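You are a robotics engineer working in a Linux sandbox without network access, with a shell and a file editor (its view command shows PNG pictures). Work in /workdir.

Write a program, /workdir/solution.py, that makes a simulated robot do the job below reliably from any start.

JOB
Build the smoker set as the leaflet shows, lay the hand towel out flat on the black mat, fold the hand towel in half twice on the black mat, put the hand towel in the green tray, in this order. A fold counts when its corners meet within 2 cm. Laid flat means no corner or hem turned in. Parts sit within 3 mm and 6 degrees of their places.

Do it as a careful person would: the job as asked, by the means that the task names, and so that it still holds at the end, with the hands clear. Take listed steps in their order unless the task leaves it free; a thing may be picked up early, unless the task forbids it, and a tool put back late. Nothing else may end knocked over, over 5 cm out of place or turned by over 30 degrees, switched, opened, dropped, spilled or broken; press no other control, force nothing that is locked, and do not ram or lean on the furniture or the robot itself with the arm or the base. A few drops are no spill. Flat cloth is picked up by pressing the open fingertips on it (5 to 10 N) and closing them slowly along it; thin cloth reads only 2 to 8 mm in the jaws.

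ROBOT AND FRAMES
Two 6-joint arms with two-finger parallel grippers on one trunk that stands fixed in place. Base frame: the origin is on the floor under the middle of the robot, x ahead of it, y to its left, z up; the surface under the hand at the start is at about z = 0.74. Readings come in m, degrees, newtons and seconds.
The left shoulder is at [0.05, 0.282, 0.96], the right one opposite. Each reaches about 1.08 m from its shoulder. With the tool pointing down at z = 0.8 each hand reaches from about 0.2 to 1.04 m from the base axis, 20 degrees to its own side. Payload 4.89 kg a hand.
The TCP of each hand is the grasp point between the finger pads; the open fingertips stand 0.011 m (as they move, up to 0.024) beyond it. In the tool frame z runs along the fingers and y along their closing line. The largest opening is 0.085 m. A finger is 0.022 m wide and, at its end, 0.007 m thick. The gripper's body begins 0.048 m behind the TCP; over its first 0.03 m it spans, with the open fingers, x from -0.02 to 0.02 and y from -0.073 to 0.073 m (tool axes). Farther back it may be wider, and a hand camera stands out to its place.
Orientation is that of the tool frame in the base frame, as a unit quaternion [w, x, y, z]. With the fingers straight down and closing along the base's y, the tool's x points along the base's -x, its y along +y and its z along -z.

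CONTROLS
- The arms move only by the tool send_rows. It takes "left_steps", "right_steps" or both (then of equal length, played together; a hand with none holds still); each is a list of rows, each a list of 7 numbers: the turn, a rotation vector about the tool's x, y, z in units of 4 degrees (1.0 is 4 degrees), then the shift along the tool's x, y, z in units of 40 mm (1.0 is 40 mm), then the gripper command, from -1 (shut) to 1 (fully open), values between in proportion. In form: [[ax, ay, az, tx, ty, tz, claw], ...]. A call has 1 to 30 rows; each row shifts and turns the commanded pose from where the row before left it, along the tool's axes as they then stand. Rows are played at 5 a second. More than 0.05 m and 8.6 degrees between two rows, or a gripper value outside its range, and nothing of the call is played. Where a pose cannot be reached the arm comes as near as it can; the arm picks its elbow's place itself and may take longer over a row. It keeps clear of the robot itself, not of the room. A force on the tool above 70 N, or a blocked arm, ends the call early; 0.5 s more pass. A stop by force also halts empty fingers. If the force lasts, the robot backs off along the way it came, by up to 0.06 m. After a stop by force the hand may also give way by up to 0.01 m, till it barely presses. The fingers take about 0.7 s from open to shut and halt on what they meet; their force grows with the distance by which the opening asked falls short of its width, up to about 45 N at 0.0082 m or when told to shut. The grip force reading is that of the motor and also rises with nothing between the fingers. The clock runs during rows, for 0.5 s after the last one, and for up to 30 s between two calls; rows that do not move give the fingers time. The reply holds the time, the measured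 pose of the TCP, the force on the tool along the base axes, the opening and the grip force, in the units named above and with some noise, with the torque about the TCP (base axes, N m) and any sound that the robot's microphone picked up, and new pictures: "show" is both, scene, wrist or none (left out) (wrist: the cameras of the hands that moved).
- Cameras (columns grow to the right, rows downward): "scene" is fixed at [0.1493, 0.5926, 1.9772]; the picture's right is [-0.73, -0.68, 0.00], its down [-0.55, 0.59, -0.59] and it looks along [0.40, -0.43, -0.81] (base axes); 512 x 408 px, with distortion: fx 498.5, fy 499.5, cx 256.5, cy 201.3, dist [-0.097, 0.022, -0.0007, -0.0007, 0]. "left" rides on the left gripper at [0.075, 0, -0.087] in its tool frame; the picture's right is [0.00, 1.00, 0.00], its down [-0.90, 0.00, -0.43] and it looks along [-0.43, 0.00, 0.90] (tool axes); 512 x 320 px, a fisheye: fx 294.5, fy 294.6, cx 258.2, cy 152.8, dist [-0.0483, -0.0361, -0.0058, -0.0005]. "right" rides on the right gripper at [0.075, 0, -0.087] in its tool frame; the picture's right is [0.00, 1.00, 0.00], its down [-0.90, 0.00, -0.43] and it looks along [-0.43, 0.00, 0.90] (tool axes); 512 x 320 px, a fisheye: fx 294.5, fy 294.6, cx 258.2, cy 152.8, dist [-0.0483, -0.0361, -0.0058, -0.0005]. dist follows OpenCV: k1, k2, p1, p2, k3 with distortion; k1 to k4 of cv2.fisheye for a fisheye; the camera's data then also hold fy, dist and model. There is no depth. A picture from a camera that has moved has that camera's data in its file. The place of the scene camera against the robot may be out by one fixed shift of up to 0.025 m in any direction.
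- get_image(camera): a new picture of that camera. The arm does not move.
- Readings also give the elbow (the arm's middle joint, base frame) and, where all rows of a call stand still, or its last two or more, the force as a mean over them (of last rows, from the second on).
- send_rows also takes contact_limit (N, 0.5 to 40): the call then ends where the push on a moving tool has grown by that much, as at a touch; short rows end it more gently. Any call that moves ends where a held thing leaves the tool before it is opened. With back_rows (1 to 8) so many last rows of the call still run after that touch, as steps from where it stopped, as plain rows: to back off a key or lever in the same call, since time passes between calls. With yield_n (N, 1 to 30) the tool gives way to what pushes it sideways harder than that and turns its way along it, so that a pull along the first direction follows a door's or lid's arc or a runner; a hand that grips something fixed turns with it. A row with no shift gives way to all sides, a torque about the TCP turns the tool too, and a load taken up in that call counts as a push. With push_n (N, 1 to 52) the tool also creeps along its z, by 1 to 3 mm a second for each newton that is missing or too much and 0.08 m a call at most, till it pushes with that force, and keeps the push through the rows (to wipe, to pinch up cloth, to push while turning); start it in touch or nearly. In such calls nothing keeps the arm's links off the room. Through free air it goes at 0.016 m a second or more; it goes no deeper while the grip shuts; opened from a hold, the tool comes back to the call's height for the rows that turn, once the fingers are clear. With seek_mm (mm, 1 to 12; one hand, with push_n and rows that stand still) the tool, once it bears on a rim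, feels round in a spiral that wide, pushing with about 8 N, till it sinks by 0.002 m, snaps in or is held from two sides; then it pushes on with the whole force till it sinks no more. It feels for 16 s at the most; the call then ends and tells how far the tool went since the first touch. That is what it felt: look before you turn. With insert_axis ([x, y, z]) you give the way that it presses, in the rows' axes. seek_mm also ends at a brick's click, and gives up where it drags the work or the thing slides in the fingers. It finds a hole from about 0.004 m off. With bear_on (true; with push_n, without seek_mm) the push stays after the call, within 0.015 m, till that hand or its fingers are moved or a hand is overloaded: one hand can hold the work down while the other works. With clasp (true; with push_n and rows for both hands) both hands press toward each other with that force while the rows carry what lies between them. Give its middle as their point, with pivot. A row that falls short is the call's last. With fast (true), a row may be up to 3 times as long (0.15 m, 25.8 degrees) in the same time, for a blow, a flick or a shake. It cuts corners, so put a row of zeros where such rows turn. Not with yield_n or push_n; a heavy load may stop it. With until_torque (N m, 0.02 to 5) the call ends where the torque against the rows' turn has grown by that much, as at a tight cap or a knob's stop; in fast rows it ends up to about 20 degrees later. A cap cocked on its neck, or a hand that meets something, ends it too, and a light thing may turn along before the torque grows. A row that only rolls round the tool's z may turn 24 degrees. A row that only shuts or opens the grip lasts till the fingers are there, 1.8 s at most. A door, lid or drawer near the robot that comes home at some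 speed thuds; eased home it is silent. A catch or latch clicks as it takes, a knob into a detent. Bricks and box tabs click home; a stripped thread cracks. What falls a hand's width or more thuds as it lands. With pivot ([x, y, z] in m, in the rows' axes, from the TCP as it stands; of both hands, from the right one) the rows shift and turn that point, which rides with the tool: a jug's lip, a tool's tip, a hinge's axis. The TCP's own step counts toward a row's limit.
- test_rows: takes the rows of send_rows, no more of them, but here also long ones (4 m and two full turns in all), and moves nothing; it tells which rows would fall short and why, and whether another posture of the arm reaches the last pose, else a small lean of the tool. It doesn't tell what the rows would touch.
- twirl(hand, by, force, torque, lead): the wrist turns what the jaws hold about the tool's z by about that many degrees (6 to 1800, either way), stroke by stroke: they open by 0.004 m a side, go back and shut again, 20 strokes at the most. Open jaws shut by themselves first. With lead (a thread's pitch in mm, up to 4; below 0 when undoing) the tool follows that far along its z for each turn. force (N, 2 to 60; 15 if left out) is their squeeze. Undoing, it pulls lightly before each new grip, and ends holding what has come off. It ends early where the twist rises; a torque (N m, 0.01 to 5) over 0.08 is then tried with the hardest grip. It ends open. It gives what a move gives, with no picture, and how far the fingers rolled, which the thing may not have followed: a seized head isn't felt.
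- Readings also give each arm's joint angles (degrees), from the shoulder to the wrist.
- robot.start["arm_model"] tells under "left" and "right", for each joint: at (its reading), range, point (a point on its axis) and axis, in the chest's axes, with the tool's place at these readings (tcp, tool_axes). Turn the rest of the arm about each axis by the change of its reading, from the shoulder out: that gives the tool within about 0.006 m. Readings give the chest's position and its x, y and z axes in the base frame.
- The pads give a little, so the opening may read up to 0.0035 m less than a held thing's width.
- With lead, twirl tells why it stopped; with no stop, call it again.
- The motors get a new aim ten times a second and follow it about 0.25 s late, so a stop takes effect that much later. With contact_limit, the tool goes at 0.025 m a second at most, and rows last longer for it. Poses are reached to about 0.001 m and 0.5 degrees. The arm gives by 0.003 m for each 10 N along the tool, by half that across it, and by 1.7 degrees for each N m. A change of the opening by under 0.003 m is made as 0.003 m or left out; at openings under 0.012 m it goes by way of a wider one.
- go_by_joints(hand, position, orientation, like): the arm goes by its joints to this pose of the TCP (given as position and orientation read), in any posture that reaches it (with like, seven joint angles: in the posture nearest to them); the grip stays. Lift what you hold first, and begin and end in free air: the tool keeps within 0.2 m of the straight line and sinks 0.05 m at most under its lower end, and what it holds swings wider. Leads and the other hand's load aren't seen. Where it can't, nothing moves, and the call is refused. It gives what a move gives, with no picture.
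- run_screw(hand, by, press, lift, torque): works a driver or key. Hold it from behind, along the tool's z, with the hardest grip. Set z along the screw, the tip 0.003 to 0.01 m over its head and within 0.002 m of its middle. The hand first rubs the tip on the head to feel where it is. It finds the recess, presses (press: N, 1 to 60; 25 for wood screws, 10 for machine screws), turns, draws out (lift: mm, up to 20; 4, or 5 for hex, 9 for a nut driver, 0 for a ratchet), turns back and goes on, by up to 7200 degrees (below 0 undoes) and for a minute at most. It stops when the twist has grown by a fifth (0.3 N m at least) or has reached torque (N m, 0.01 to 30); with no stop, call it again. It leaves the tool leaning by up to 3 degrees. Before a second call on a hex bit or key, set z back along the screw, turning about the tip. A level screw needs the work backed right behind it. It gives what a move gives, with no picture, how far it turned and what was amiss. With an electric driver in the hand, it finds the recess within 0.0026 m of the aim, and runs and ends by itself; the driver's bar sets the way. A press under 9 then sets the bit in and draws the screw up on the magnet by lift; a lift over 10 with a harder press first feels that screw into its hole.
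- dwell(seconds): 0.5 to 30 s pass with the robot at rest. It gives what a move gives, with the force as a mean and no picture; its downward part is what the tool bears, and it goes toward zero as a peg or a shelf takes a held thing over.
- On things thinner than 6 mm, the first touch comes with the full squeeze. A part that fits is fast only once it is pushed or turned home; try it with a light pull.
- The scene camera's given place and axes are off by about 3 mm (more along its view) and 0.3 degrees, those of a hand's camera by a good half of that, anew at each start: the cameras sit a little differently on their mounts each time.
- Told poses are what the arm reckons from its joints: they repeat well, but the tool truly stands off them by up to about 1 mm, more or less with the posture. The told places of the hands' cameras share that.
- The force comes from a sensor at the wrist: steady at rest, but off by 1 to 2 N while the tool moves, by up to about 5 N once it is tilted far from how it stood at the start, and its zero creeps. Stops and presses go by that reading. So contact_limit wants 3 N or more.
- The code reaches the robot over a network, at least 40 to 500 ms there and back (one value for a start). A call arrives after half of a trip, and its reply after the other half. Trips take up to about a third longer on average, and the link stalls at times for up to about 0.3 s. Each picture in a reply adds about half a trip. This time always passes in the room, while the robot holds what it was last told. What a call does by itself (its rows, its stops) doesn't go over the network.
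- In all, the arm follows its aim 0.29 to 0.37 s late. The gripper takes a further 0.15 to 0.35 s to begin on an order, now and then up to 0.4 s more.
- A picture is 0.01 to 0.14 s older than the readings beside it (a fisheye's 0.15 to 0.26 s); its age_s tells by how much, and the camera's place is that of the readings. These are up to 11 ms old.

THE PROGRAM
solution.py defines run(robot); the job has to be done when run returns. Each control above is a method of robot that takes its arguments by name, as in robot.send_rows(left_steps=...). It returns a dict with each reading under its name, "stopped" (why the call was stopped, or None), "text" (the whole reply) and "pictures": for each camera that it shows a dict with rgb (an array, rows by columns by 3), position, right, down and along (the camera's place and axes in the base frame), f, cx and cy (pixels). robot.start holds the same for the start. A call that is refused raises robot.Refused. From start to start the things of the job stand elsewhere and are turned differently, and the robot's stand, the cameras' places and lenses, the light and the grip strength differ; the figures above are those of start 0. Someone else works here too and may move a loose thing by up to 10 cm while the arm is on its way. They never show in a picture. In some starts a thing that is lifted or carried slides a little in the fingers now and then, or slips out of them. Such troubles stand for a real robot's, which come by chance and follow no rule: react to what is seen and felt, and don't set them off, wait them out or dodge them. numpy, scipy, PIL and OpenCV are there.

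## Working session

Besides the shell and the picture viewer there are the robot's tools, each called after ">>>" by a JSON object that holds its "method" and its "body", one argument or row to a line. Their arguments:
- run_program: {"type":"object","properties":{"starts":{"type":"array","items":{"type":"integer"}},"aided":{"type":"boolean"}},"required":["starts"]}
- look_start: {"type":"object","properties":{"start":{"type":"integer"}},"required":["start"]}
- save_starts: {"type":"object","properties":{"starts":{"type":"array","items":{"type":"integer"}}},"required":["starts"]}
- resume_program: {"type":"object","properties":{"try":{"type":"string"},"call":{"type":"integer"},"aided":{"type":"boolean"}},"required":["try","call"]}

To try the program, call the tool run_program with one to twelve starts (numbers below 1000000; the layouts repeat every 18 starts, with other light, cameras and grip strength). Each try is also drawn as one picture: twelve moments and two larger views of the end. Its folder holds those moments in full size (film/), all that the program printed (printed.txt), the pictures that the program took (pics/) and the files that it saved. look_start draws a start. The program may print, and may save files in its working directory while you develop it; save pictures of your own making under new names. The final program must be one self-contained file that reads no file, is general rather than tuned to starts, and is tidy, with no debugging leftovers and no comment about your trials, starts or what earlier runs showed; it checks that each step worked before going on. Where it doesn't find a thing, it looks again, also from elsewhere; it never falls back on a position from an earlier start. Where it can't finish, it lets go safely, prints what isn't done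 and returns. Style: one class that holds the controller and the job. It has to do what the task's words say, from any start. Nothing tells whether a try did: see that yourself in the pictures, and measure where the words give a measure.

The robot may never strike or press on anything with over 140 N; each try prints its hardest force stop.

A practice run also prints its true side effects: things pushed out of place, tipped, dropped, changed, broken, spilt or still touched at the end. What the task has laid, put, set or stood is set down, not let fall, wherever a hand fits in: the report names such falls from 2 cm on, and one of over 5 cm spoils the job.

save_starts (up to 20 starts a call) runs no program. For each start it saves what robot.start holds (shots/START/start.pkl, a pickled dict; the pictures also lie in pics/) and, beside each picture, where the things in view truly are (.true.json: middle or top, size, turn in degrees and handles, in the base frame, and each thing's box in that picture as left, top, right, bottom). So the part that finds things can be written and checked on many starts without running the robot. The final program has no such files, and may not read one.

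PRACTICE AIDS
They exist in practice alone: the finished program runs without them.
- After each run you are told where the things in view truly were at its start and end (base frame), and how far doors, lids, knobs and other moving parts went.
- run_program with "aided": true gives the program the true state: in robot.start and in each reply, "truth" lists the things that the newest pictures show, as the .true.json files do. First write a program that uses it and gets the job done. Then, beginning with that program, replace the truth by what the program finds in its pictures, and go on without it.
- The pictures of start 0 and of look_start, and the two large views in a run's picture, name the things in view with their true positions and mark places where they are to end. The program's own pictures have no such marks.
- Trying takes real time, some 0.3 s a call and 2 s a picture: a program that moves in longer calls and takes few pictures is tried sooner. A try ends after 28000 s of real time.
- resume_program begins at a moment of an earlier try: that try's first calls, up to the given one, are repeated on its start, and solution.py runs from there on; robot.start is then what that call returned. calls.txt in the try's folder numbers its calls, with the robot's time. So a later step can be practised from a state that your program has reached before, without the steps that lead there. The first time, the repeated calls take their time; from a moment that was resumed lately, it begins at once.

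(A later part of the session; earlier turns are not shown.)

```bash
cd /workdir && sed -n 251,460p src/30_parts*; cat src/35_fallen*
```

```text
                and self.holds(name))

    def slide_of(self, name, grip):
        """How far the camera shows a held part to have slid down between the fingers."""
        picture = self.snap("right")
        (position, frame), (foot, upright) = picture["tool"], grip
        slides = np.arange(-0.002, PARTS[name]["height"] - PARTS[name]["tips"], 0.0005)
        feet = position + (foot - slides[:, None] * upright[:, 2]) @ frame.T
        places = feet[:, None] + np.linspace(-0.002, 0.002, 9)[:, None] * frame[:, 0]
        scores = self.edge_score([picture], edges_of(name), places, frame @ upright).max(1)
        self.note("SLIDE", name, slides[scores.argmax()] * 1000, scores.max(), scores[slides < 0.002].max())
        return slides[scores.argmax()] if scores.max() > max(0.3, scores[slides < 0.002].max() + 0.12) else 0.0

    def lower(self, name, grip, place, yaw, rim):
        """Lowers a held part past a rim of some height until it stands at a place. True if it got down there."""
        asides, shorts = [np.zeros(2)] + [0.0013 * heading(angle) for angle in range(0, 360, 90)], []
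        for aside in asides:
            high, low = ({"right": self.holding(grip, place[:3] + at(aside, rise), yaw)} for rise in (rim + 0.004, -0.005))
            if self.move(high, {"rows": 1}, step=0.005, contact_limit=4):
                self.move(low, step=0.002, contact_limit=4)
            if not self.holds(name):
                return False
            position, frame = self.pose("right")
            short = (position + frame @ grip[0])[2] - place[2]
            self.note("DEPTH", name, aside, short * 1000, rim * 1000, self.state["right_wrist_force"], self.state["right_wrist_torque"])
            if short < 0.003 or short - self.slide_of(name, grip) < 0.003:
                return True
            self.move({"right": (position + 0.004 * UP,)})
            shorts.append(short)
            if len(shorts) == 5:
                deepest = 90 * np.argmin(shorts[1:])
                asides += [0.0026 * heading(deepest + swing) for swing in (0, 50, -50)]
        return False

    def lower_stone(self, grip, place, yaw):
        """Lowers the stone as deep into the glass as the fingers fit. True if it got there."""
        position, frame = self.holding(grip, place[:3] + STONE_DROP * UP, yaw)
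        self.move({"right": (position + 0.05 * UP, frame)}, {"rows": 1}, {"right": (position, frame)}, step=0.004, contact_limit=4)
        return self.pose("right")[0][2] < position[2] + 0.004

    def release(self, name, deep=False):
        """Opens the fingers a little and draws them up off a part; deep in the glass they narrow again first."""
        part = PARTS[name]
        gap, (position, frame) = part["width"] + (0.0045 if deep else 0.013), self.pose("right")
        for rise in np.arange(0, 0.01, 0.002):
            self.move({"right": (position + rise * UP,)}, {"right": (None, None, gap)}, {"rows": 5})
            if self.opening("right") < gap - 0.002:
                self.move({"rows": 4, "right": ()})
            if deep:
                self.move({"right": (None, None, 0.019)}, {"rows": 5})
            if not deep or self.opening("right") < 0.022:
                break
        rise = 0.045 if deep else part["height"] - part["tips"] + 0.012
        self.move({"right": self.within_reach("right", position + rise * UP, frame)}, step=0.008)

    def set_down(self, name, grip, place, yaw):
        """Stands a held part at a free place and lets it go."""
        if self.holds(name) and self.carry(name, grip, place, yaw):
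            self.lower(name, grip, place, yaw, 0.0)
        if self.holds(name):
            self.places[name] = place
        self.release(name)

    def set_in(self, name, grip, yaw):
        """Sets a held part in its seat or, failing that, down on the mat. True if it went to its seat."""
        seat = self.seat_of(name)
        rim = self.top_of("basket" if name == "lid" else PARTS[name]["on"])[2] - seat[2]
        arrived = self.carry(name, grip, seat, yaw)
        board = self.places["board"]
        if arrived and self.measure("board", [self.snap("right")], 3):
            moved = self.places["board"] - board
            if np.linalg.norm(moved[:2]) < 0.0025 and abs(moved[3]) < 1.5:
                self.places["board"] = board
                if self.lower_stone(grip, seat, yaw) if name == "stone" else self.lower(name, grip, seat, yaw, rim):
                    self.places[name] = seat
                    self.release(name, name == "stone")
                    return True
        self.set_down(name, grip, self.open_place(name), yaw)
        return False

    def sits_right(self, name, tolerance):
        """Looks at a part in its seat from two sides. True if it is there and in the middle of its seat."""
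        pictures = self.look_round("glass" if name == "stone" else name, self.places["board"][3])
        if name in ("coaster", "tin", "dish"):
            self.measure("board", pictures, 2)
        if not self.measure(name, pictures, 6):
            del self.places[name]
            return False
        error = self.places[name] - self.seat_of(name)
        self.note("SITS", name, error[:3] * 1000, wrap(error[3], PARTS[name].get("period", 1)))
        return name == "stone" or self.stands_level(name, pictures) and np.linalg.norm(error[:2]) < tolerance

    def note(self, *_):
        pass

    def locate_part(self, name, goal):
        """Makes sure of a loose part's place, searching for it and standing it up if need be."""
        pictures = []
        for _ in range(14):
            if name in self.places:
                frames = self.plan_grip(name, goal)
                close = self.look_round(name, self.yaw_of(frames[0]) if frames else 0.0)
                if self.measure(name, close) and self.stands_level(name, close):
                    return
                del self.places[name]
            foot, axis = self.find_fallen(name, pictures) if pictures and name in PROFILES else (None, None)
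            if foot is None:
                pictures = self.search([other for other in PARTS if other not in self.seated])
            elif axis[2] > 0.987:
                self.places[name] = np.array([*foot, 0.0])
                return
            else:
                self.turn_over(name, foot, axis)
                pictures = []
        raise RuntimeError(f"the {name} was not found standing on the table")

    def pick_up(self, name, goal):
        """Grips a part so that it can be set down at a goal. Returns the grip or None, and the hand's yaw there."""
        frames = self.plan_grip(name, goal)
        if frames is None:
            raise RuntimeError(f"there is no room to handle the {name}")
        return self.take(name, frames[0]), self.yaw_of(frames[1])

    def place_part(self, name):
        """Finds a part, takes it and sets it in its place, until it is seen to sit there."""
        known = False
        for attempt in range(8):
            if not known:
                self.locate_part(name, self.seat_of(name))
                if name == "tin" and self.places[name][2] != self.seat_of(name)[2]:
                    self.read_tin()
            grip, yaw = self.pick_up(name, self.seat_of(name))
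            known = grip is not None and self.set_in(name, grip, yaw)
            if grip is not None and not known:
                self.locate_board()
                known = name not in self.places
                self.places.setdefault(name, self.seat_of(name))
            if known and self.sits_right(name, 0.0022 + 0.0001 * attempt):
                self.seated.append(name)
                return
            known = known and name in self.places
        raise RuntimeError(f"the {name} could not be set in its place")

    def free_place(self, name, near, room):
        """A level place for a part, near a point, with some room round it, and out of the board's way off the mat."""
        away, overlap = self.board_overlap()
        spots = plan_grid(self.on_mat(0, -0.22), (0.14, 0.34), 0.02, self.mat_yaw).reshape(-1, 2)
        spots = spots[within(spots, self.mat, self.mat_yaw, MAT, -0.04) | ~within(spots, self.mat, self.mat_yaw, MAT, 0.04)]

        def worth(spot):
            free = min(self.clearance(at([spot], self.table), [name]), self.beside(spot - overlap * away, "board"))
            return min(free, room) - 0.1 * np.linalg.norm(spot - near[:2])

        spot = max(spots, key=worth)
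        return np.array([*spot, self.ground(name, spot), 0.0])

    def open_place(self, name):
        """A place about the middle of the mat where the hand can get at a part from all sides."""
        return self.free_place(name, self.on_mat(-0.02, -0.03), 0.14)

    def move_aside(self, name):
        goal = self.free_place(name, self.places[name], 0.07)
        self.locate_part(name, goal)
        grip, yaw = self.pick_up(name, goal)
        if grip is not None:
            self.set_down(name, grip, goal, yaw)
        self.locate_part(name, goal)

    def clear_mat(self):
        """Pushes the board off the mat, if it lies on it, with the fingertips against its end; parts make way first."""
        for _ in range(10):
            board, (away, distance) = self.places["board"], self.board_overlap()
            if distance < 0.005:
                return
            frame, gap = downward(bearing(away)), 0.05
            start = at(board[:2] - away * (BOARD[0] / 2 + 0.021), self.table + 0.006 + tip_length(gap))
            moving = np.concatenate([start + hand_points(gap) @ frame.T,
                                     at(board[:2] + rectangle_edges(BOARD, 0, part=1)[:, 0, :2] @ axes(board[3]), self.table)])
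            swept = moving + np.linspace(0, distance + 0.014, 12)[:, None, None] * at(away, 0)
            in_the_way = [name for name in PARTS if name in self.places and name not in self.seated
                          and np.any((self.beside(swept, name) < 0.01) & (swept[..., 2] < self.top_of(name)[2] + 0.01))]
            if in_the_way:
                self.move_aside(in_the_way[0])
                continue
            self.travel({"right": (start + 0.04 * UP, frame, gap)}, 0.2)
            if self.move({"right": (start,)}, step=0.005, contact_limit=5):
                self.move({"right": (start + at(away, 0) * (distance + 0.014),)}, step=0.004, contact_limit=20)
            end = self.pose("right")[0]
            self.move({"right": (end - at(away, 0) * 0.012,)}, {"right": (end + at(-0.012 * away, 0.04),)}, step=0.012)
            board[:2] += away * max(0, (end - start)[:2] @ away - 0.01)
            board[2] = self.ground("board", board)
            self.follow_board()
            self.locate_board()
        raise RuntimeError("the board could not be moved off the mat")

    def build_smoker(self):
        self.rest("left")
        self.locate_board()
        self.clear_mat()
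        for name in PARTS:
            self.place_part(name)
        self.clear_mat()

    # ------------------------------------------------------------------ standing a fallen part up

    def without_known(self, picture):
        """A picture with the parts whose places are known, and the edges of the board and the mat, left out."""
        clear = picture["clear"].copy()
        outlines = [(rectangle_edges(MAT, MAT_THICKNESS, 20), (*self.mat, self.table, self.mat_yaw))]
        for name, place in self.places.items():
            if name in PARTS:
                ends = [circle_edges(PARTS[name]["radius"] + 0.002, z, place[:2])[:, 0] for z in (place[2], self.top_of(name)[2])]
                cv2.fillConvexPoly(clear, cv2.convexHull(project(picture, np.concatenate(ends)).astype(np.int32)), 0)
            elif name == "board":
                outlines += [(edges_of(name), place), (rectangle_edges(BOARD, 0), place)]
        for edges, place in outlines:
            dashes = place[:3] + (edges[:, :1] + edges[:, 1:2] * [[-0.009], [0.009]]) @ turn(UP, place[3]).T
            cv2.polylines(clear, list(project(picture, dashes).astype(np.int32)), False, 0, 5)
        return {**picture, "clear": clear}

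    def odd_spots(self, pictures, count):
        """The plan places where the pictures show the most edges of all directions, against the grain of mat and table."""
        grid = plan_grid(self.on_mat(0.06, -0.31), (0.28, 0.45), 0.002, self.mat_yaw)
        free = self.on_table(grid, 0.01) & (self.behind_stands(grid) < -0.01)
        views = []
        for picture in pictures:
            field = self.edge_field([picture], grid, self.table + 0.015) * free
            busy = ndimage.gaussian_filter(np.abs(field), 7) - np.abs(ndimage.gaussian_filter(field, 7))
            shown = ndimage.gaussian_filter(self.rectify(picture, grid, self.table + 0.015)[1] * 1.0, 7)
            views.append(np.ma.array(busy, mask=shown < 0.5))
        busy, over_mat = np.ma.median(np.ma.stack(views), 0).filled(0), within(grid, self.mat, self.mat_yaw, MAT)
        busy -= np.where(over_mat, np.median(busy[free & over_mat]), np.median(busy[free & ~over_mat]))
        peaks = np.argwhere(free & (busy == ndimage.maximum_filter(busy, 15)))
        return grid[tuple(peaks[np.argsort(-busy[tuple(peaks.T)])[:count]].T)]

    def fit_fallen(self, name, pictures, spot, bearings, step):
        """Tries the ways in which a part may rest round a spot. Returns the best one's score, middle and axes."""
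        fits, by_board = [], "board" in self.places and self.beside(spot, "board") < PARTS[name]["radius"] + 0.01
        for tilt, toward in itertools.product((0, *RESTING_TILTS[name], *LEANING_TILTS * bool(by_board)), bearings):
            if tilt % 180 == 0 and toward != bearings[0]:
                continue
            frame = turn(UP, toward) @ turn([0, 1, 0], tilt)
            foot = resting_foot(name, at(spot, self.ground(name, spot)), frame[:, 2])
            views = [([picture], outline_from(name, (picture["position"] - foot) @ frame)) for picture in pictures]
            foot, score = self.climb(lambda feet: np.mean([self.edge_score(*view, feet, frame) for view in views], 0),
                                     foot, (step, step, 0), 2, 6)
            fits.append((score - 0.05 * (tilt < 40), foot + PARTS[name]["height"] / 2 * frame[:, 2], frame))
        return max(fits, key=lambda fit: fit[0])

    def refine_fallen(self, name, pictures, middle, frame):
        """Fits a fallen part freely from a first guess. Returns the score, the middle of its foot and its axis."""
        half = PARTS[name]["height"] / 2

        def placed(values):
            frames = frame @ Rotation.from_rotvec(at(np.radians(values[..., 3:]), 0)).as_matrix()
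            return values[..., :3] - half * frames[..., 2], frames

        for size in (3, 3, 2, 1):
            views = [([picture], outline_from(name, (picture["position"] - middle) @ frame + half * UP)) for picture in pictures]
            best, score = self.climb(lambda values: np.mean([self.edge_score(*view, *placed(values)) for view in views], 0),
                                     [*middle, 0, 0], size * np.array([4e-4, 4e-4, 5e-4, 1.2, 1.2]), 1, 2)
            middle, frame = best[:3], placed(best)[1]
        return score, middle - half * frame[:, 2], frame[:, 2]

    def find_fallen(self, name, pictures):
        """Finds a part that may lean, lie on its side or upside down. Returns the middle of its foot and its axis."""
        pictures, fits = [self.without_known(picture) for picture in pictures], []
        for rank, spot in enumerate(self.odd_spots(pictures, 16)):
            point = at(spot, self.table)
            seeing = [picture for picture in pictures if self.rectify(picture, plan_grid(spot, 0.02, 0.004), self.table)[1].mean() > 0.5]
            seeing.sort(key=lambda picture: np.linalg.norm(picture["position"] - point))
            if seeing:
                score, middle, _ = self.fit_fallen(name, seeing[:3], spot, range(0, 360, 20), PARTS[name]["radius"] / 8)
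                fits.append((score - 0.01 * rank, middle[:2]))
        self.note("FALLEN?", name, [(fit[0], *fit[1]) for fit in sorted(fits, key=lambda fit: -fit[0])[:4]])
        best = (0.24, None, None)
        for _, spot in sorted(fits, key=lambda fit: -fit[0])[:5]:
            close = [self.without_known(self.close_look(at(spot, self.table + 0.03), yaw, 0.19)) for yaw in (-110, 0, 110)]
            rough, middle, frame = self.fit_fallen(name, close, spot, range(0, 360, 12), 0.002)
            fine, foot, axis = self.refine_fallen(name, close, middle, frame)
            best = max(best, ((rough + fine) / 2, foot, axis), key=lambda fit: fit[0])
            if best[0] > 0.3:
                break
        return best[1:]

    def has_room(self, position, frame, width, floor):
        """Whether the right hand, shut to a width or opened from it, and its arm are clear of all things at a pose."""
        if (position + hand_points(width) @ frame.T)[:, 2].min() < floor + 0.0025:
            return False
        wrist = self.arm_balls("right", position, frame)[18:45, :3]
        return (self.reaches("right", position, frame) and self.reaches("right", position + 0.06 * UP, frame)
                and wrist[:, 2].min() > floor + 0.08 and self.clearance(wrist) > 0.07
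                and self.hand_clearance(position, frame, min(width + 0.02, OPEN)) > 0.002
                and self.arms_apart({"right": (position, frame)}) > 0.08)

    def plan_righting(self, name, foot, axis, place, aim):
        """The width at which to grip a fallen part, and the poses for taking it and setting it down at a place.

        The hand swings about the fingers' closing line, so that the part's tilt comes as near an aim as there is room for.
        """
        heights = np.arange(0.0005, PARTS[name]["height"], 0.001)
        heights = heights[radius_at(name, heights) > radius_at(name, heights).max() - 0.003]
        width, core = 2 * radius_at(name, heights).mean(), foot + np.outer(heights, axis)
        floor, tip, plans = self.ground(name, core.mean(0)), tip_length(width), []
        yaws = bearing(axis) + np.arange(0, 360, 180 if abs(axis[2]) < 0.99 else 30)
        for yaw, lean, aside, depth in itertools.product(yaws, range(-60, 41, 10), (0, -0.006, 0.006), (0.01, 0.006, 0.003, 0)):
            frame = downward(yaw, lean, yaw)
            position = core.mean(0) - frame @ (aside, 0, tip - depth)
            across, _, along = ((core - position) @ frame).T
            hold = min(12, np.count_nonzero((np.abs(across) < 0.0105) & (along < tip - 0.001)))
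            if hold >= 4 and self.has_room(position, frame, width, floor):
                for last in range(-60, 41, 5):
                    tilt = np.degrees(np.arccos(np.clip((downward(yaw, last, yaw) @ frame.T @ axis)[2], -1, 1)))
                    miss = min(20 * PARTS[name]["height"] * abs(tilt - aim), 45 + abs(last - lean))
                    awkward = 0.04 * (abs(lean) + abs(last)) + 100 * (abs(aside) - depth)
                    plans.append((miss + awkward - 1.5 * hold, position, frame, last))
        for _, position, frame, last in sorted(plans, key=lambda plan: plan[0]):
            for yaw in sorted(range(-165, 180, 30), key=lambda yaw: abs(abs(yaw) - 90)):
                leave = downward(yaw, last, yaw)
                goal = resting_foot(name, place[:3], leave @ frame.T @ axis) + leave @ frame.T @ (position - foot)
                if self.has_room(goal, leave, width, place[2]):
                    return width, (position, frame), (goal, leave)
        raise RuntimeError(f"there is no room to take the fallen {name}")

    def turn_over(self, name, foot, axis):
        """Takes a fallen part and sets it down on the mat: upright or, if it was upside down, on its side."""
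        place, aim = self.open_place(name), 90 if axis[2] < -0.9 else 0
        width, (position, frame), (goal, leave) = self.plan_righting(name, foot, axis, place, aim)
        self.note("RIGHTING", name, width * 1000, self.yaw_of(frame), np.degrees(np.arcsin(frame[2, 0])), self.yaw_of(leave), np.degrees(np.arcsin(leave[2, 0])), place, (leave @ frame.T @ axis))
        gap = min(width + 0.02, OPEN)
        if (self.travel({"right": (position + 0.06 * UP, frame, gap)}, 0.2)
                and self.move({"right": (position, frame)}, step=0.005, contact_limit=5)):
            self.move({"right": (position, frame, 0.0), "rows": 4}, {"rows": 4})
        if self.gap["right"] == 0 and abs(self.opening("right") - width) < 0.007:
            self.move({"right": (position + 0.03 * UP,)}, step=0.008)
            if self.travel({"right": (goal + 0.025 * UP, leave)}, 0.14, 0.02):
                self.places[name] = place
        self.let_go_of_load("right", gap)

    def let_go_of_load(self, hand, gap):
        """Lowers what a hand holds until it rests, opens the fingers and draws them up."""
        position, frame = self.pose(hand)
        if self.gap[hand] == 0 and self.opening(hand) > 0.0012:
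            height = (position + hand_points(self.opening(hand)) @ frame.T)[:, 2].min() - self.table
            self.move({hand: (position - height * UP,)}, step=0.003, contact_limit=4)
        self.move({hand: (None, None, gap), "rows": 4}, {"rows": 6}, {hand: (self.pose(hand)[0] + 0.07 * UP,)}, step=0.01)
```

```bash
cd /workdir && sed -n 1,290p src/40_towel*
```

```text
    # ------------------------------------------------------------------ finding the towel

    def find_towel(self, pictures, height=0.006):
        """The towel as seen from above: its outline, area, centre and whether all of it was in view."""
        pitch = 0.0015
        grid = plan_grid(self.on_mat(0.05, 0.13), (0.33, 0.45), pitch, self.mat_yaw)
        pale, shown = self.pale_things(pictures, grid, self.table + height)
        pale &= self.on_table(grid) & (self.behind_stands(grid) < -0.004)
        mask = cv2.morphologyEx(pale.astype(np.uint8), cv2.MORPH_OPEN, disc(1))
        mask = cv2.morphologyEx(mask, cv2.MORPH_CLOSE, disc(3))
        contours = cv2.findContours(mask, cv2.RETR_EXTERNAL, cv2.CHAIN_APPROX_NONE)[0]
        blobs = [(contour, cv2.drawContours(np.zeros_like(mask), [contour], 0, 1, -1) > 0)
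                 for contour in contours if cv2.contourArea(contour) * pitch ** 2 > 0.004]
        if not blobs:
            return None
        contour, body = max(blobs, key=lambda blob: (shown[blob[1]] ** 3).sum())
        columns, rows = contour[:, 0].T
        outline = ndimage.gaussian_filter1d(grid[rows, columns], 1.0, axis=0, mode="wrap")
        length = np.r_[0, np.cumsum(np.linalg.norm(np.diff(outline, axis=0), axis=1))]
        outline = np.stack([np.interp(np.arange(0, length[-1], 0.002), length, c) for c in outline.T], -1)
        if cv2.contourArea(outline.astype(np.float32), oriented=True) < 0:
            outline = outline[::-1]
        hidden = cv2.dilate((shown == 0).astype(np.uint8), disc(3))[rows, columns]
        return {"outline": outline, "area": body.sum() * pitch ** 2, "centre": grid[body].mean(0),
                "body": grid[::4, ::4][body[::4, ::4]], "whole": hidden.mean() < 0.01}

    def look_at_towel(self, centre, height=0.006):
        """Looks at the towel from two sides, and again from elsewhere while it is not all in view."""
        search = [self.on_mat(*spot) for spot in ((0, 0), (-0.05, 0.3), (0.15, 0.33), (-0.05, -0.15))]
        towel = None
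        for _ in range(6):
            beside = at(heading(self.mat_yaw + 90) * 0.07, 0)
            target = at(centre, self.table)
            views = {hand: self.view_pose(hand, target + SIDE[hand] * beside, 0.44, self.mat_yaw - 90 * SIDE[hand])
                     for hand in HANDS}
            if all(frame[2, 2] < -0.9 for _, frame, _ in views.values()):
                pictures = self.look(views)
            else:
                hand = min(HANDS, key=lambda name: views[name][1][2, 2])
                self.rest(OTHER[hand])
                poses = [self.view_pose(hand, target + side * beside, 0.46, self.mat_yaw - 30 * side) for side in (1, -1)]
                pictures = [self.look({hand: pose})[0] for pose in poses]
            towel = self.find_towel(pictures, height)
            if towel is not None and towel["whole"]:
                break
            if towel is None and not search:
                break
            centre = search.pop(0) if towel is None else towel["centre"]
        if towel is None:
            raise RuntimeError("the towel was not found")
        return towel

    @staticmethod
    def towel_tips(outline):
        """The points of an outline: each with its place, its inward direction and how like a true corner it is."""
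        ahead, behind = unit(np.roll(outline, -7, 0) - outline), unit(outline - np.roll(outline, 7, 0))
        bend = np.degrees(np.arctan2(behind[:, 0] * ahead[:, 1] - behind[:, 1] * ahead[:, 0], (behind * ahead).sum(1)))
        tips = []
        for index in np.flatnonzero((bend > 28) & (bend == ndimage.maximum_filter1d(bend, 17, mode="wrap"))):
            sides, middles, ragged = [], [], 0.0
            for sign in (-1, 1):
                run = outline[(index + sign * np.arange(3, 19)) % len(outline)]
                _, spread, directions = np.linalg.svd(run - run.mean(0))
                sides.append(directions[0] * np.sign(directions[0] @ (run[-1] - run[0])))
                middles.append(run.mean(0))
                ragged += spread[1] / np.sqrt(len(run))
            angle = np.degrees(np.arccos(np.clip(sides[0] @ sides[1], -1, 1)))
            lengths = np.linalg.lstsq(np.array([sides[0], -sides[1]]).T, middles[1] - middles[0], rcond=None)[0]
            blunt = np.linalg.norm(middles[0] + sides[0] * lengths[0] - outline[index])
            square = np.exp(-0.5 * ((angle - 90) / (12 if angle > 90 else 25)) ** 2)
            crisp = np.exp(-0.5 * (max(blunt - 0.003, 0) / 0.003) ** 2 - 0.5 * (max(ragged - 0.0008, 0) / 0.0015) ** 2)
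            tips.append({"at": outline[index], "inward": unit(sides[0] + sides[1]), "corner": square * crisp})
        return tips

    def towel_rectangle(self, towel):
        """The rectangle that fits the towel best: centre, yaw (nearest the mat's), size, and the worst misfit."""
        outline = towel["outline"]
        centre, _, yaw = cv2.minAreaRect((outline * 1000).astype(np.float32))
        yaw = self.mat_yaw + wrap(yaw - self.mat_yaw, 90)
        size = np.ptp(outline @ axes(yaw).T, axis=0)

        def misfit(values):
            return (np.abs((outline - values[:2]) @ axes(values[2]).T) - values[3:] / 2).max(1)

        fit = least_squares(misfit, [*np.array(centre) / 1000, yaw, *size], loss="soft_l1", f_scale=0.002,
                            x_scale=[1, 1, 400, 1, 1]).x
        corners = fit[:2] + (np.array([(1, 1), (1, -1), (-1, -1), (-1, 1)]) * fit[3:] / 2) @ axes(fit[2])
        missing = np.linalg.norm(outline[:, None] - corners, axis=-1).min(0)
        return {"centre": fit[:2], "yaw": fit[2], "size": fit[3:], "misfit": np.abs(misfit(fit)).max(),
                "corner_gap": missing.max()}

    @staticmethod
    def lies_flat(shape, slack=0.004):
        """Whether a fitted towel has its full size, straight hems and all four corners out."""
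        return max(np.abs(shape["size"] - TOWEL).max(), shape["misfit"] + 0.001, shape["corner_gap"]) < 0.006 + slack

    def corner_points(self, picture, corner, own, height):
        """From straight above, the top layer's corner and the two outermost tips of a pile; None if the top is creased."""
        local = plan_grid([0.045, 0.045], 0.07, 0.0005)
        colour, seen = self.rectify(picture, corner + local @ own, self.table + height)
        light, _, green = self.tints(colour)
        inner = seen & (local.min(-1) > 0.015) & (local.max(-1) < 0.065)
        cloth = seen & (light > np.median(light[inner]) - 0.8) & (green < 0.3) if inner.any() else inner
        labels = ndimage.label(cv2.morphologyEx(cloth.astype(np.uint8), cv2.MORPH_OPEN, disc(2)))[0]
        if np.count_nonzero(labels[inner]) < 4000:
            return None
        cloth = labels == np.bincount(labels[inner])[1:].argmax() + 1
        rough = 1.0 - cloth
        for axis, blur, window in ((0, (1, 4), (9, 1)), (1, (4, 1), (1, 9))):
            slope = np.abs(np.gradient(ndimage.gaussian_filter(np.log(colour + 12).mean(-1), blur), axis=axis))
            ridge = ndimage.white_tophat(slope, window) * (slope == ndimage.maximum_filter1d(slope, 5, axis))
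            rough = np.maximum(rough, np.clip(ridge / (0.004 + 1.5 * np.percentile(slope[inner], 75)) - 1, 0, 1))
        rough = ndimage.maximum_filter(rough, 3) * ndimage.minimum_filter(seen, 21)
        patch = plan_grid([0, 0], 0.04, 0.0005)
        distance = np.linalg.norm(patch, axis=-1)
        wedge = ((patch.min(-1) >= 0.1 * patch.max(-1)) & (distance < 0.04)) / (0.002 + distance)
        smooth = cloth & (cv2.filter2D(rough, -1, wedge / wedge.sum(), borderType=cv2.BORDER_CONSTANT) < 0.025)
        top = local.reshape(-1, 2)[np.where(smooth, local.sum(-1), 1).argmin()]
        creases = ndimage.label((rough > 0.5) & (local > top + 0.015).all(-1), np.ones((3, 3)))[0]
        if not smooth.any() or np.bincount(creases.ravel())[1:].max(initial=0) > 350:
            return None
        tips = [local[cloth][(local[cloth] @ heading(angle)).argmin()] for angle in (22, 68)]
        return corner + (np.array([top, *tips]) + [(0.0005, 0.0), (0.0012, -0.0005), (0.0005, 0.0007)]) @ own

    def look_at_corner(self, shape, side, height):
        """The corner points at the near end of the towel's left (1) or right (-1) side, seen two ways round; or None."""
        own = axes(shape["yaw"]) * [[1], [-side]]
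        corner = shape["centre"] - shape["size"] / 2 @ own
        target = at(corner + 0.008 * own.sum(0), self.table + height)
        self.rest("right")
        first = 90 if self.yaw_of(self.pose("left")[1]) > self.mat_yaw else -90
        found = [self.corner_points(self.close_look(target, self.mat_yaw + yaw, 0.17, 16.5, "left", -16.5), corner, own, height)
                 for yaw in (first, -first)]
        found = [points for points in found if points is not None]
        if not found:
            return None
        points, insets = np.mean(found, 0), [top - tip for top, _, tip in found]
        if np.linalg.norm(insets[0] - insets[-1]) > 0.006:
            points[0] = points[2] + max(insets, key=np.linalg.norm)
        return points

    def on_the_mat(self, towel, margin=0.0):
        return within(towel["outline"], self.mat, self.mat_yaw, MAT, margin).all()

    # ------------------------------------------------------------------ handling cloth

    def pinch_pose(self, hand, hem, inward, bite, camera_side):
        """A pose with a fingertip on the table on either side of a hem, and the position that it shuts to; or None."""
        depth, spare, creep, dip = bite
        point, gap = hem + inward * (depth - spare) / 2, depth + spare
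        yaw = bearing(inward) - 90
        if -heading(yaw) @ camera_side < 0:
            yaw += 180
        options = itertools.product((0, 15, -15, 30, -30, 45, -45), range(-36, 37, 4), (0, 180), {dip, 0})
        for swing, lean, flip, dipped in sorted(options, key=lambda o: abs(o[0]) + abs(o[1]) + o[2] / 3 - o[3]):
            frame = downward(yaw + swing + flip, lean, yaw + swing)
            inner = np.sign(frame[:2, 1] @ inward) * frame[:, 1]
            still = at(point, self.table + MAT_THICKNESS + 0.011 * abs(frame[2, 0])) + creep * gap / 2 * inner
            fingertips = point + np.outer([-1, 1], frame[:2, 1]) * (gap / 2 + 0.004)
            dipping = turn(np.cross(frame[:, 2], inner), dipped)
            frame, inner = dipping @ frame, dipping @ inner
            position = still - creep * gap / 2 * inner - tip_length(gap) * frame[:, 2]
            shut = still - tip_length(0) * frame[:, 2]
            if (self.reaches(hand, position + 0.03 * UP, frame) and self.reaches(hand, shut + 0.02 * UP, frame)
                    and self.on_table(fingertips, 0.004).all() and self.hand_clearance(position, frame, gap) > 0.004
                    and self.hand_clearance(shut, frame, 0.0) > 0.004):
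                return position, frame, gap, shut
        return None

    @staticmethod
    def half_shut(pose, part, offset):
        """A pinch part of the way from open to shut, its fingertips keeping their level."""
        position, frame, gap, shut = pose
        length = (1 - part) * tip_length(gap) + part * tip_length(0) - tip_length((1 - part) * gap)
        return offset + (1 - part) * position + part * shut + length * frame[:, 2], frame, (1 - part) * gap

    def pinch(self, poses, thickness=0.008):
        """Presses the open fingertips on the cloth and shuts them. Returns the hands that hold it."""
        self.rest(*(hand for hand in HANDS if hand not in poses))
        above = {hand: self.within_reach(hand, p + 0.08 * UP, f) + (g,) for hand, (p, f, g, _) in poses.items()}
        near, down = ({hand: (p + rise * UP, f) for hand, (p, f, _, _) in poses.items()} for rise in (thickness + 0.02, thickness))
        if not self.approach(above, 0.2) or not self.move(near, {**down, "step": 0.01}):
            return []
        count = int(max(8, *(gap / 0.006 for _, _, gap, _ in poses.values())))
        shutting = [{hand: self.half_shut(pose, part, self.pose(hand)[0] - pose[0]) for hand, pose in poses.items()}
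                    for part in np.arange(1, count + 1) / count]
        self.move({**{hand: () for hand in poses}, "rows": 3}, *shutting, {"rows": 2}, push_n=7)
        self.move({**{hand: (self.pose(hand)[0] + 0.015 * UP,) for hand in poses}, "step": 0.008})
        return [hand for hand in poses if self.holds_cloth(hand)]

    def holds_cloth(self, hand):
        return self.gap[hand] == 0 and self.opening(hand) > 0.0012

    def cloth_pose(self, hand, point, height, frame):
        """The pose with the shut fingertips at a height over a point of the mat."""
        return self.within_reach(hand, at(point, self.table + MAT_THICKNESS + height), frame, tip_length(0.005))

    def cloth_poses(self, spots, lean, toward):
        """Poses for hands at {hand: (point, height, yaw)}, leaning as far as asked while the arms stay well apart."""
        for part in np.linspace(1, 0, 15):
            poses = {hand: self.cloth_pose(hand, point, height, downward(yaw, part * lean, toward))
                     for hand, (point, height, yaw) in spots.items()}
            if self.arms_apart(poses) > 0.05:
                break
        return poses

    def fingertips(self, hand):
        position, frame = self.pose(hand)
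        return position + tip_length(0.005) * frame[:, 2]

    def let_go(self, hands, away=np.zeros(2), gap=0.035):
        """Opens the fingers a little, the lower one staying in place, and draws them off upward and in a direction."""
        opened, off, clear = {}, {}, {}
        for hand in hands:
            position, frame = self.pose(hand)
            position = position + frame[:, 1] * np.clip(3 * frame[2, 1], -1, 1) * gap / 2
            tips = position + tip_length(gap) * frame[:, 2]
            opened[hand] = (position, None, gap)
            off[hand] = self.within_reach(hand, position + at(0.025 * away, 0.028), frame)
            clear[hand] = self.within_reach(hand, tips + at(0.035 * away, 0.08), downward(self.yaw_of(frame)), tip_length(gap))
        opening = ({**opened, "rows": 4}, {"rows": 3})
        if not self.move(*opening, {**off, "step": 0.008}, clear, step=0.02):
            self.move({hand: (None, None, gap) for hand in hands}, {"rows": 6}, clear, step=0.012)

    def set_cloth_down(self, hands):
        """Lowers whatever cloth the hands hold and lets it go."""
        holding = [hand for hand in hands if self.holds_cloth(hand)]
        if holding:
            self.move({hand: self.cloth_pose(hand, self.fingertips(hand), 0.03, self.pose(hand)[1]) for hand in holding},
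                      step=0.025)
        self.let_go(hands)

    # ------------------------------------------------------------------ laying the towel out

    def take_a_corner(self, towel, pull, hand, misses, least_inset=0.0):
        """Pinches the towel's most corner-like tip in about a direction. Returns the way into the cloth, or None."""
        def worth(tip):
            missed = sum(np.linalg.norm(tip["at"] - point) < 0.03 for point in misses)
            return tip["corner"] - 1.2 * (tip["inward"] @ pull) - 0.6 * missed + self.random.normal(0, 0.15)

        bite = (min(0.036 + 0.01 * len(misses), 0.06), 0.009, 0.0, 0)
        tips = sorted(self.towel_tips(towel["outline"]), key=worth, reverse=True)
        for inset, tip in itertools.product(least_inset + np.array([0, 0.015, 0.035]), tips):
            pose = self.pinch_pose(hand, tip["at"] + inset * tip["inward"], tip["inward"], bite, heading(180 - 30 * SIDE[hand]))
            if pose is not None:
                if self.pinch({hand: pose}, 0.016):
                    return tip["inward"]
                misses.append(tip["at"])
                self.let_go([hand])
                return None
        raise RuntimeError("no point of the towel can be taken hold of")

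    def drag_towel(self, towel, misses):
        """Pulls the towel by a tip across the middle of the mat. Returns where it should then lie."""
        pull = unit(self.on_mat(0.03, 0) - towel["centre"] + self.random.normal(0, 0.01, 2))
        end = self.on_mat(*np.clip(self.in_mat_frame(self.mat + 0.16 * pull) + [0.02, 0], -0.14, [0.11, 0.15]))
        hand = min(HANDS, key=lambda name: max(np.linalg.norm(p - self.shoulder(name)[:2]) for p in (towel["centre"], end)))
        inward = self.take_a_corner(towel, pull, hand, misses)
        if inward is None:
            return towel["centre"]
        held = self.pose(hand)[1]
        yaw = self.yaw_of(held) + np.clip(wrap(bearing(-pull) - bearing(inward)), -45, 45)
        frame = downward(np.clip(yaw, -130, 130))
        self.move({hand: self.cloth_pose(hand, self.fingertips(hand), 0.05, held)},
                  {hand: self.cloth_pose(hand, end - 0.03 * pull, 0.05, frame)},
                  {hand: self.cloth_pose(hand, end, 0.01, frame)}, step=0.03)
        self.let_go([hand], pull / 2)
        return end - 0.17 * pull

    def trail_towel(self):
        """Lets the towel hang by the left hand alone and lays it out along the mat's diagonal."""
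        way = heading(self.mat_yaw + 45)
        held = self.pose("left")[1]
        yaw = self.mat_yaw + (-45 if abs(wrap(self.yaw_of(held) - self.mat_yaw + 45)) < 150 else 135)
        path = ((0.22, 0.39, 0), (0.2, 0.34, 5), (0.14, 0.3, 10), (0.0, 0.16, 20), (-0.13, 0.03, 25), (-0.16, 0.012, 25))
        first, *legs = (self.cloth_poses({"left": (self.mat + along * way, height, yaw)}, lean, bearing(way))
                        for along, height, lean in path)
        lift = {"left": self.cloth_pose("left", self.fingertips("left"), 0.39, held)}
        if self.move(lift, first, {"rows": 3}, *legs, step=0.028):
            self.let_go(["left"], -way, 0.02)
        else:
            self.set_cloth_down(["left"])

    def lifting(self, tips):
        """Legs that lift the towel from {hand: fingertips} and bring the edge between them across the mat."""
        middle, line = (tips["left"] + tips["right"])[:2] / 2, (tips["left"] - tips["right"])[:2]
        width, swing = np.linalg.norm(line) - 0.01, wrap(bearing(line) - self.mat_yaw - 90)
        legs = []
        for part, height in ((0.0, 0.1), (0.33, 0.24), (0.67, 0.3)):
            centre = middle + (self.mat - middle) * min(1, 0.25 + 1.5 * part)
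```

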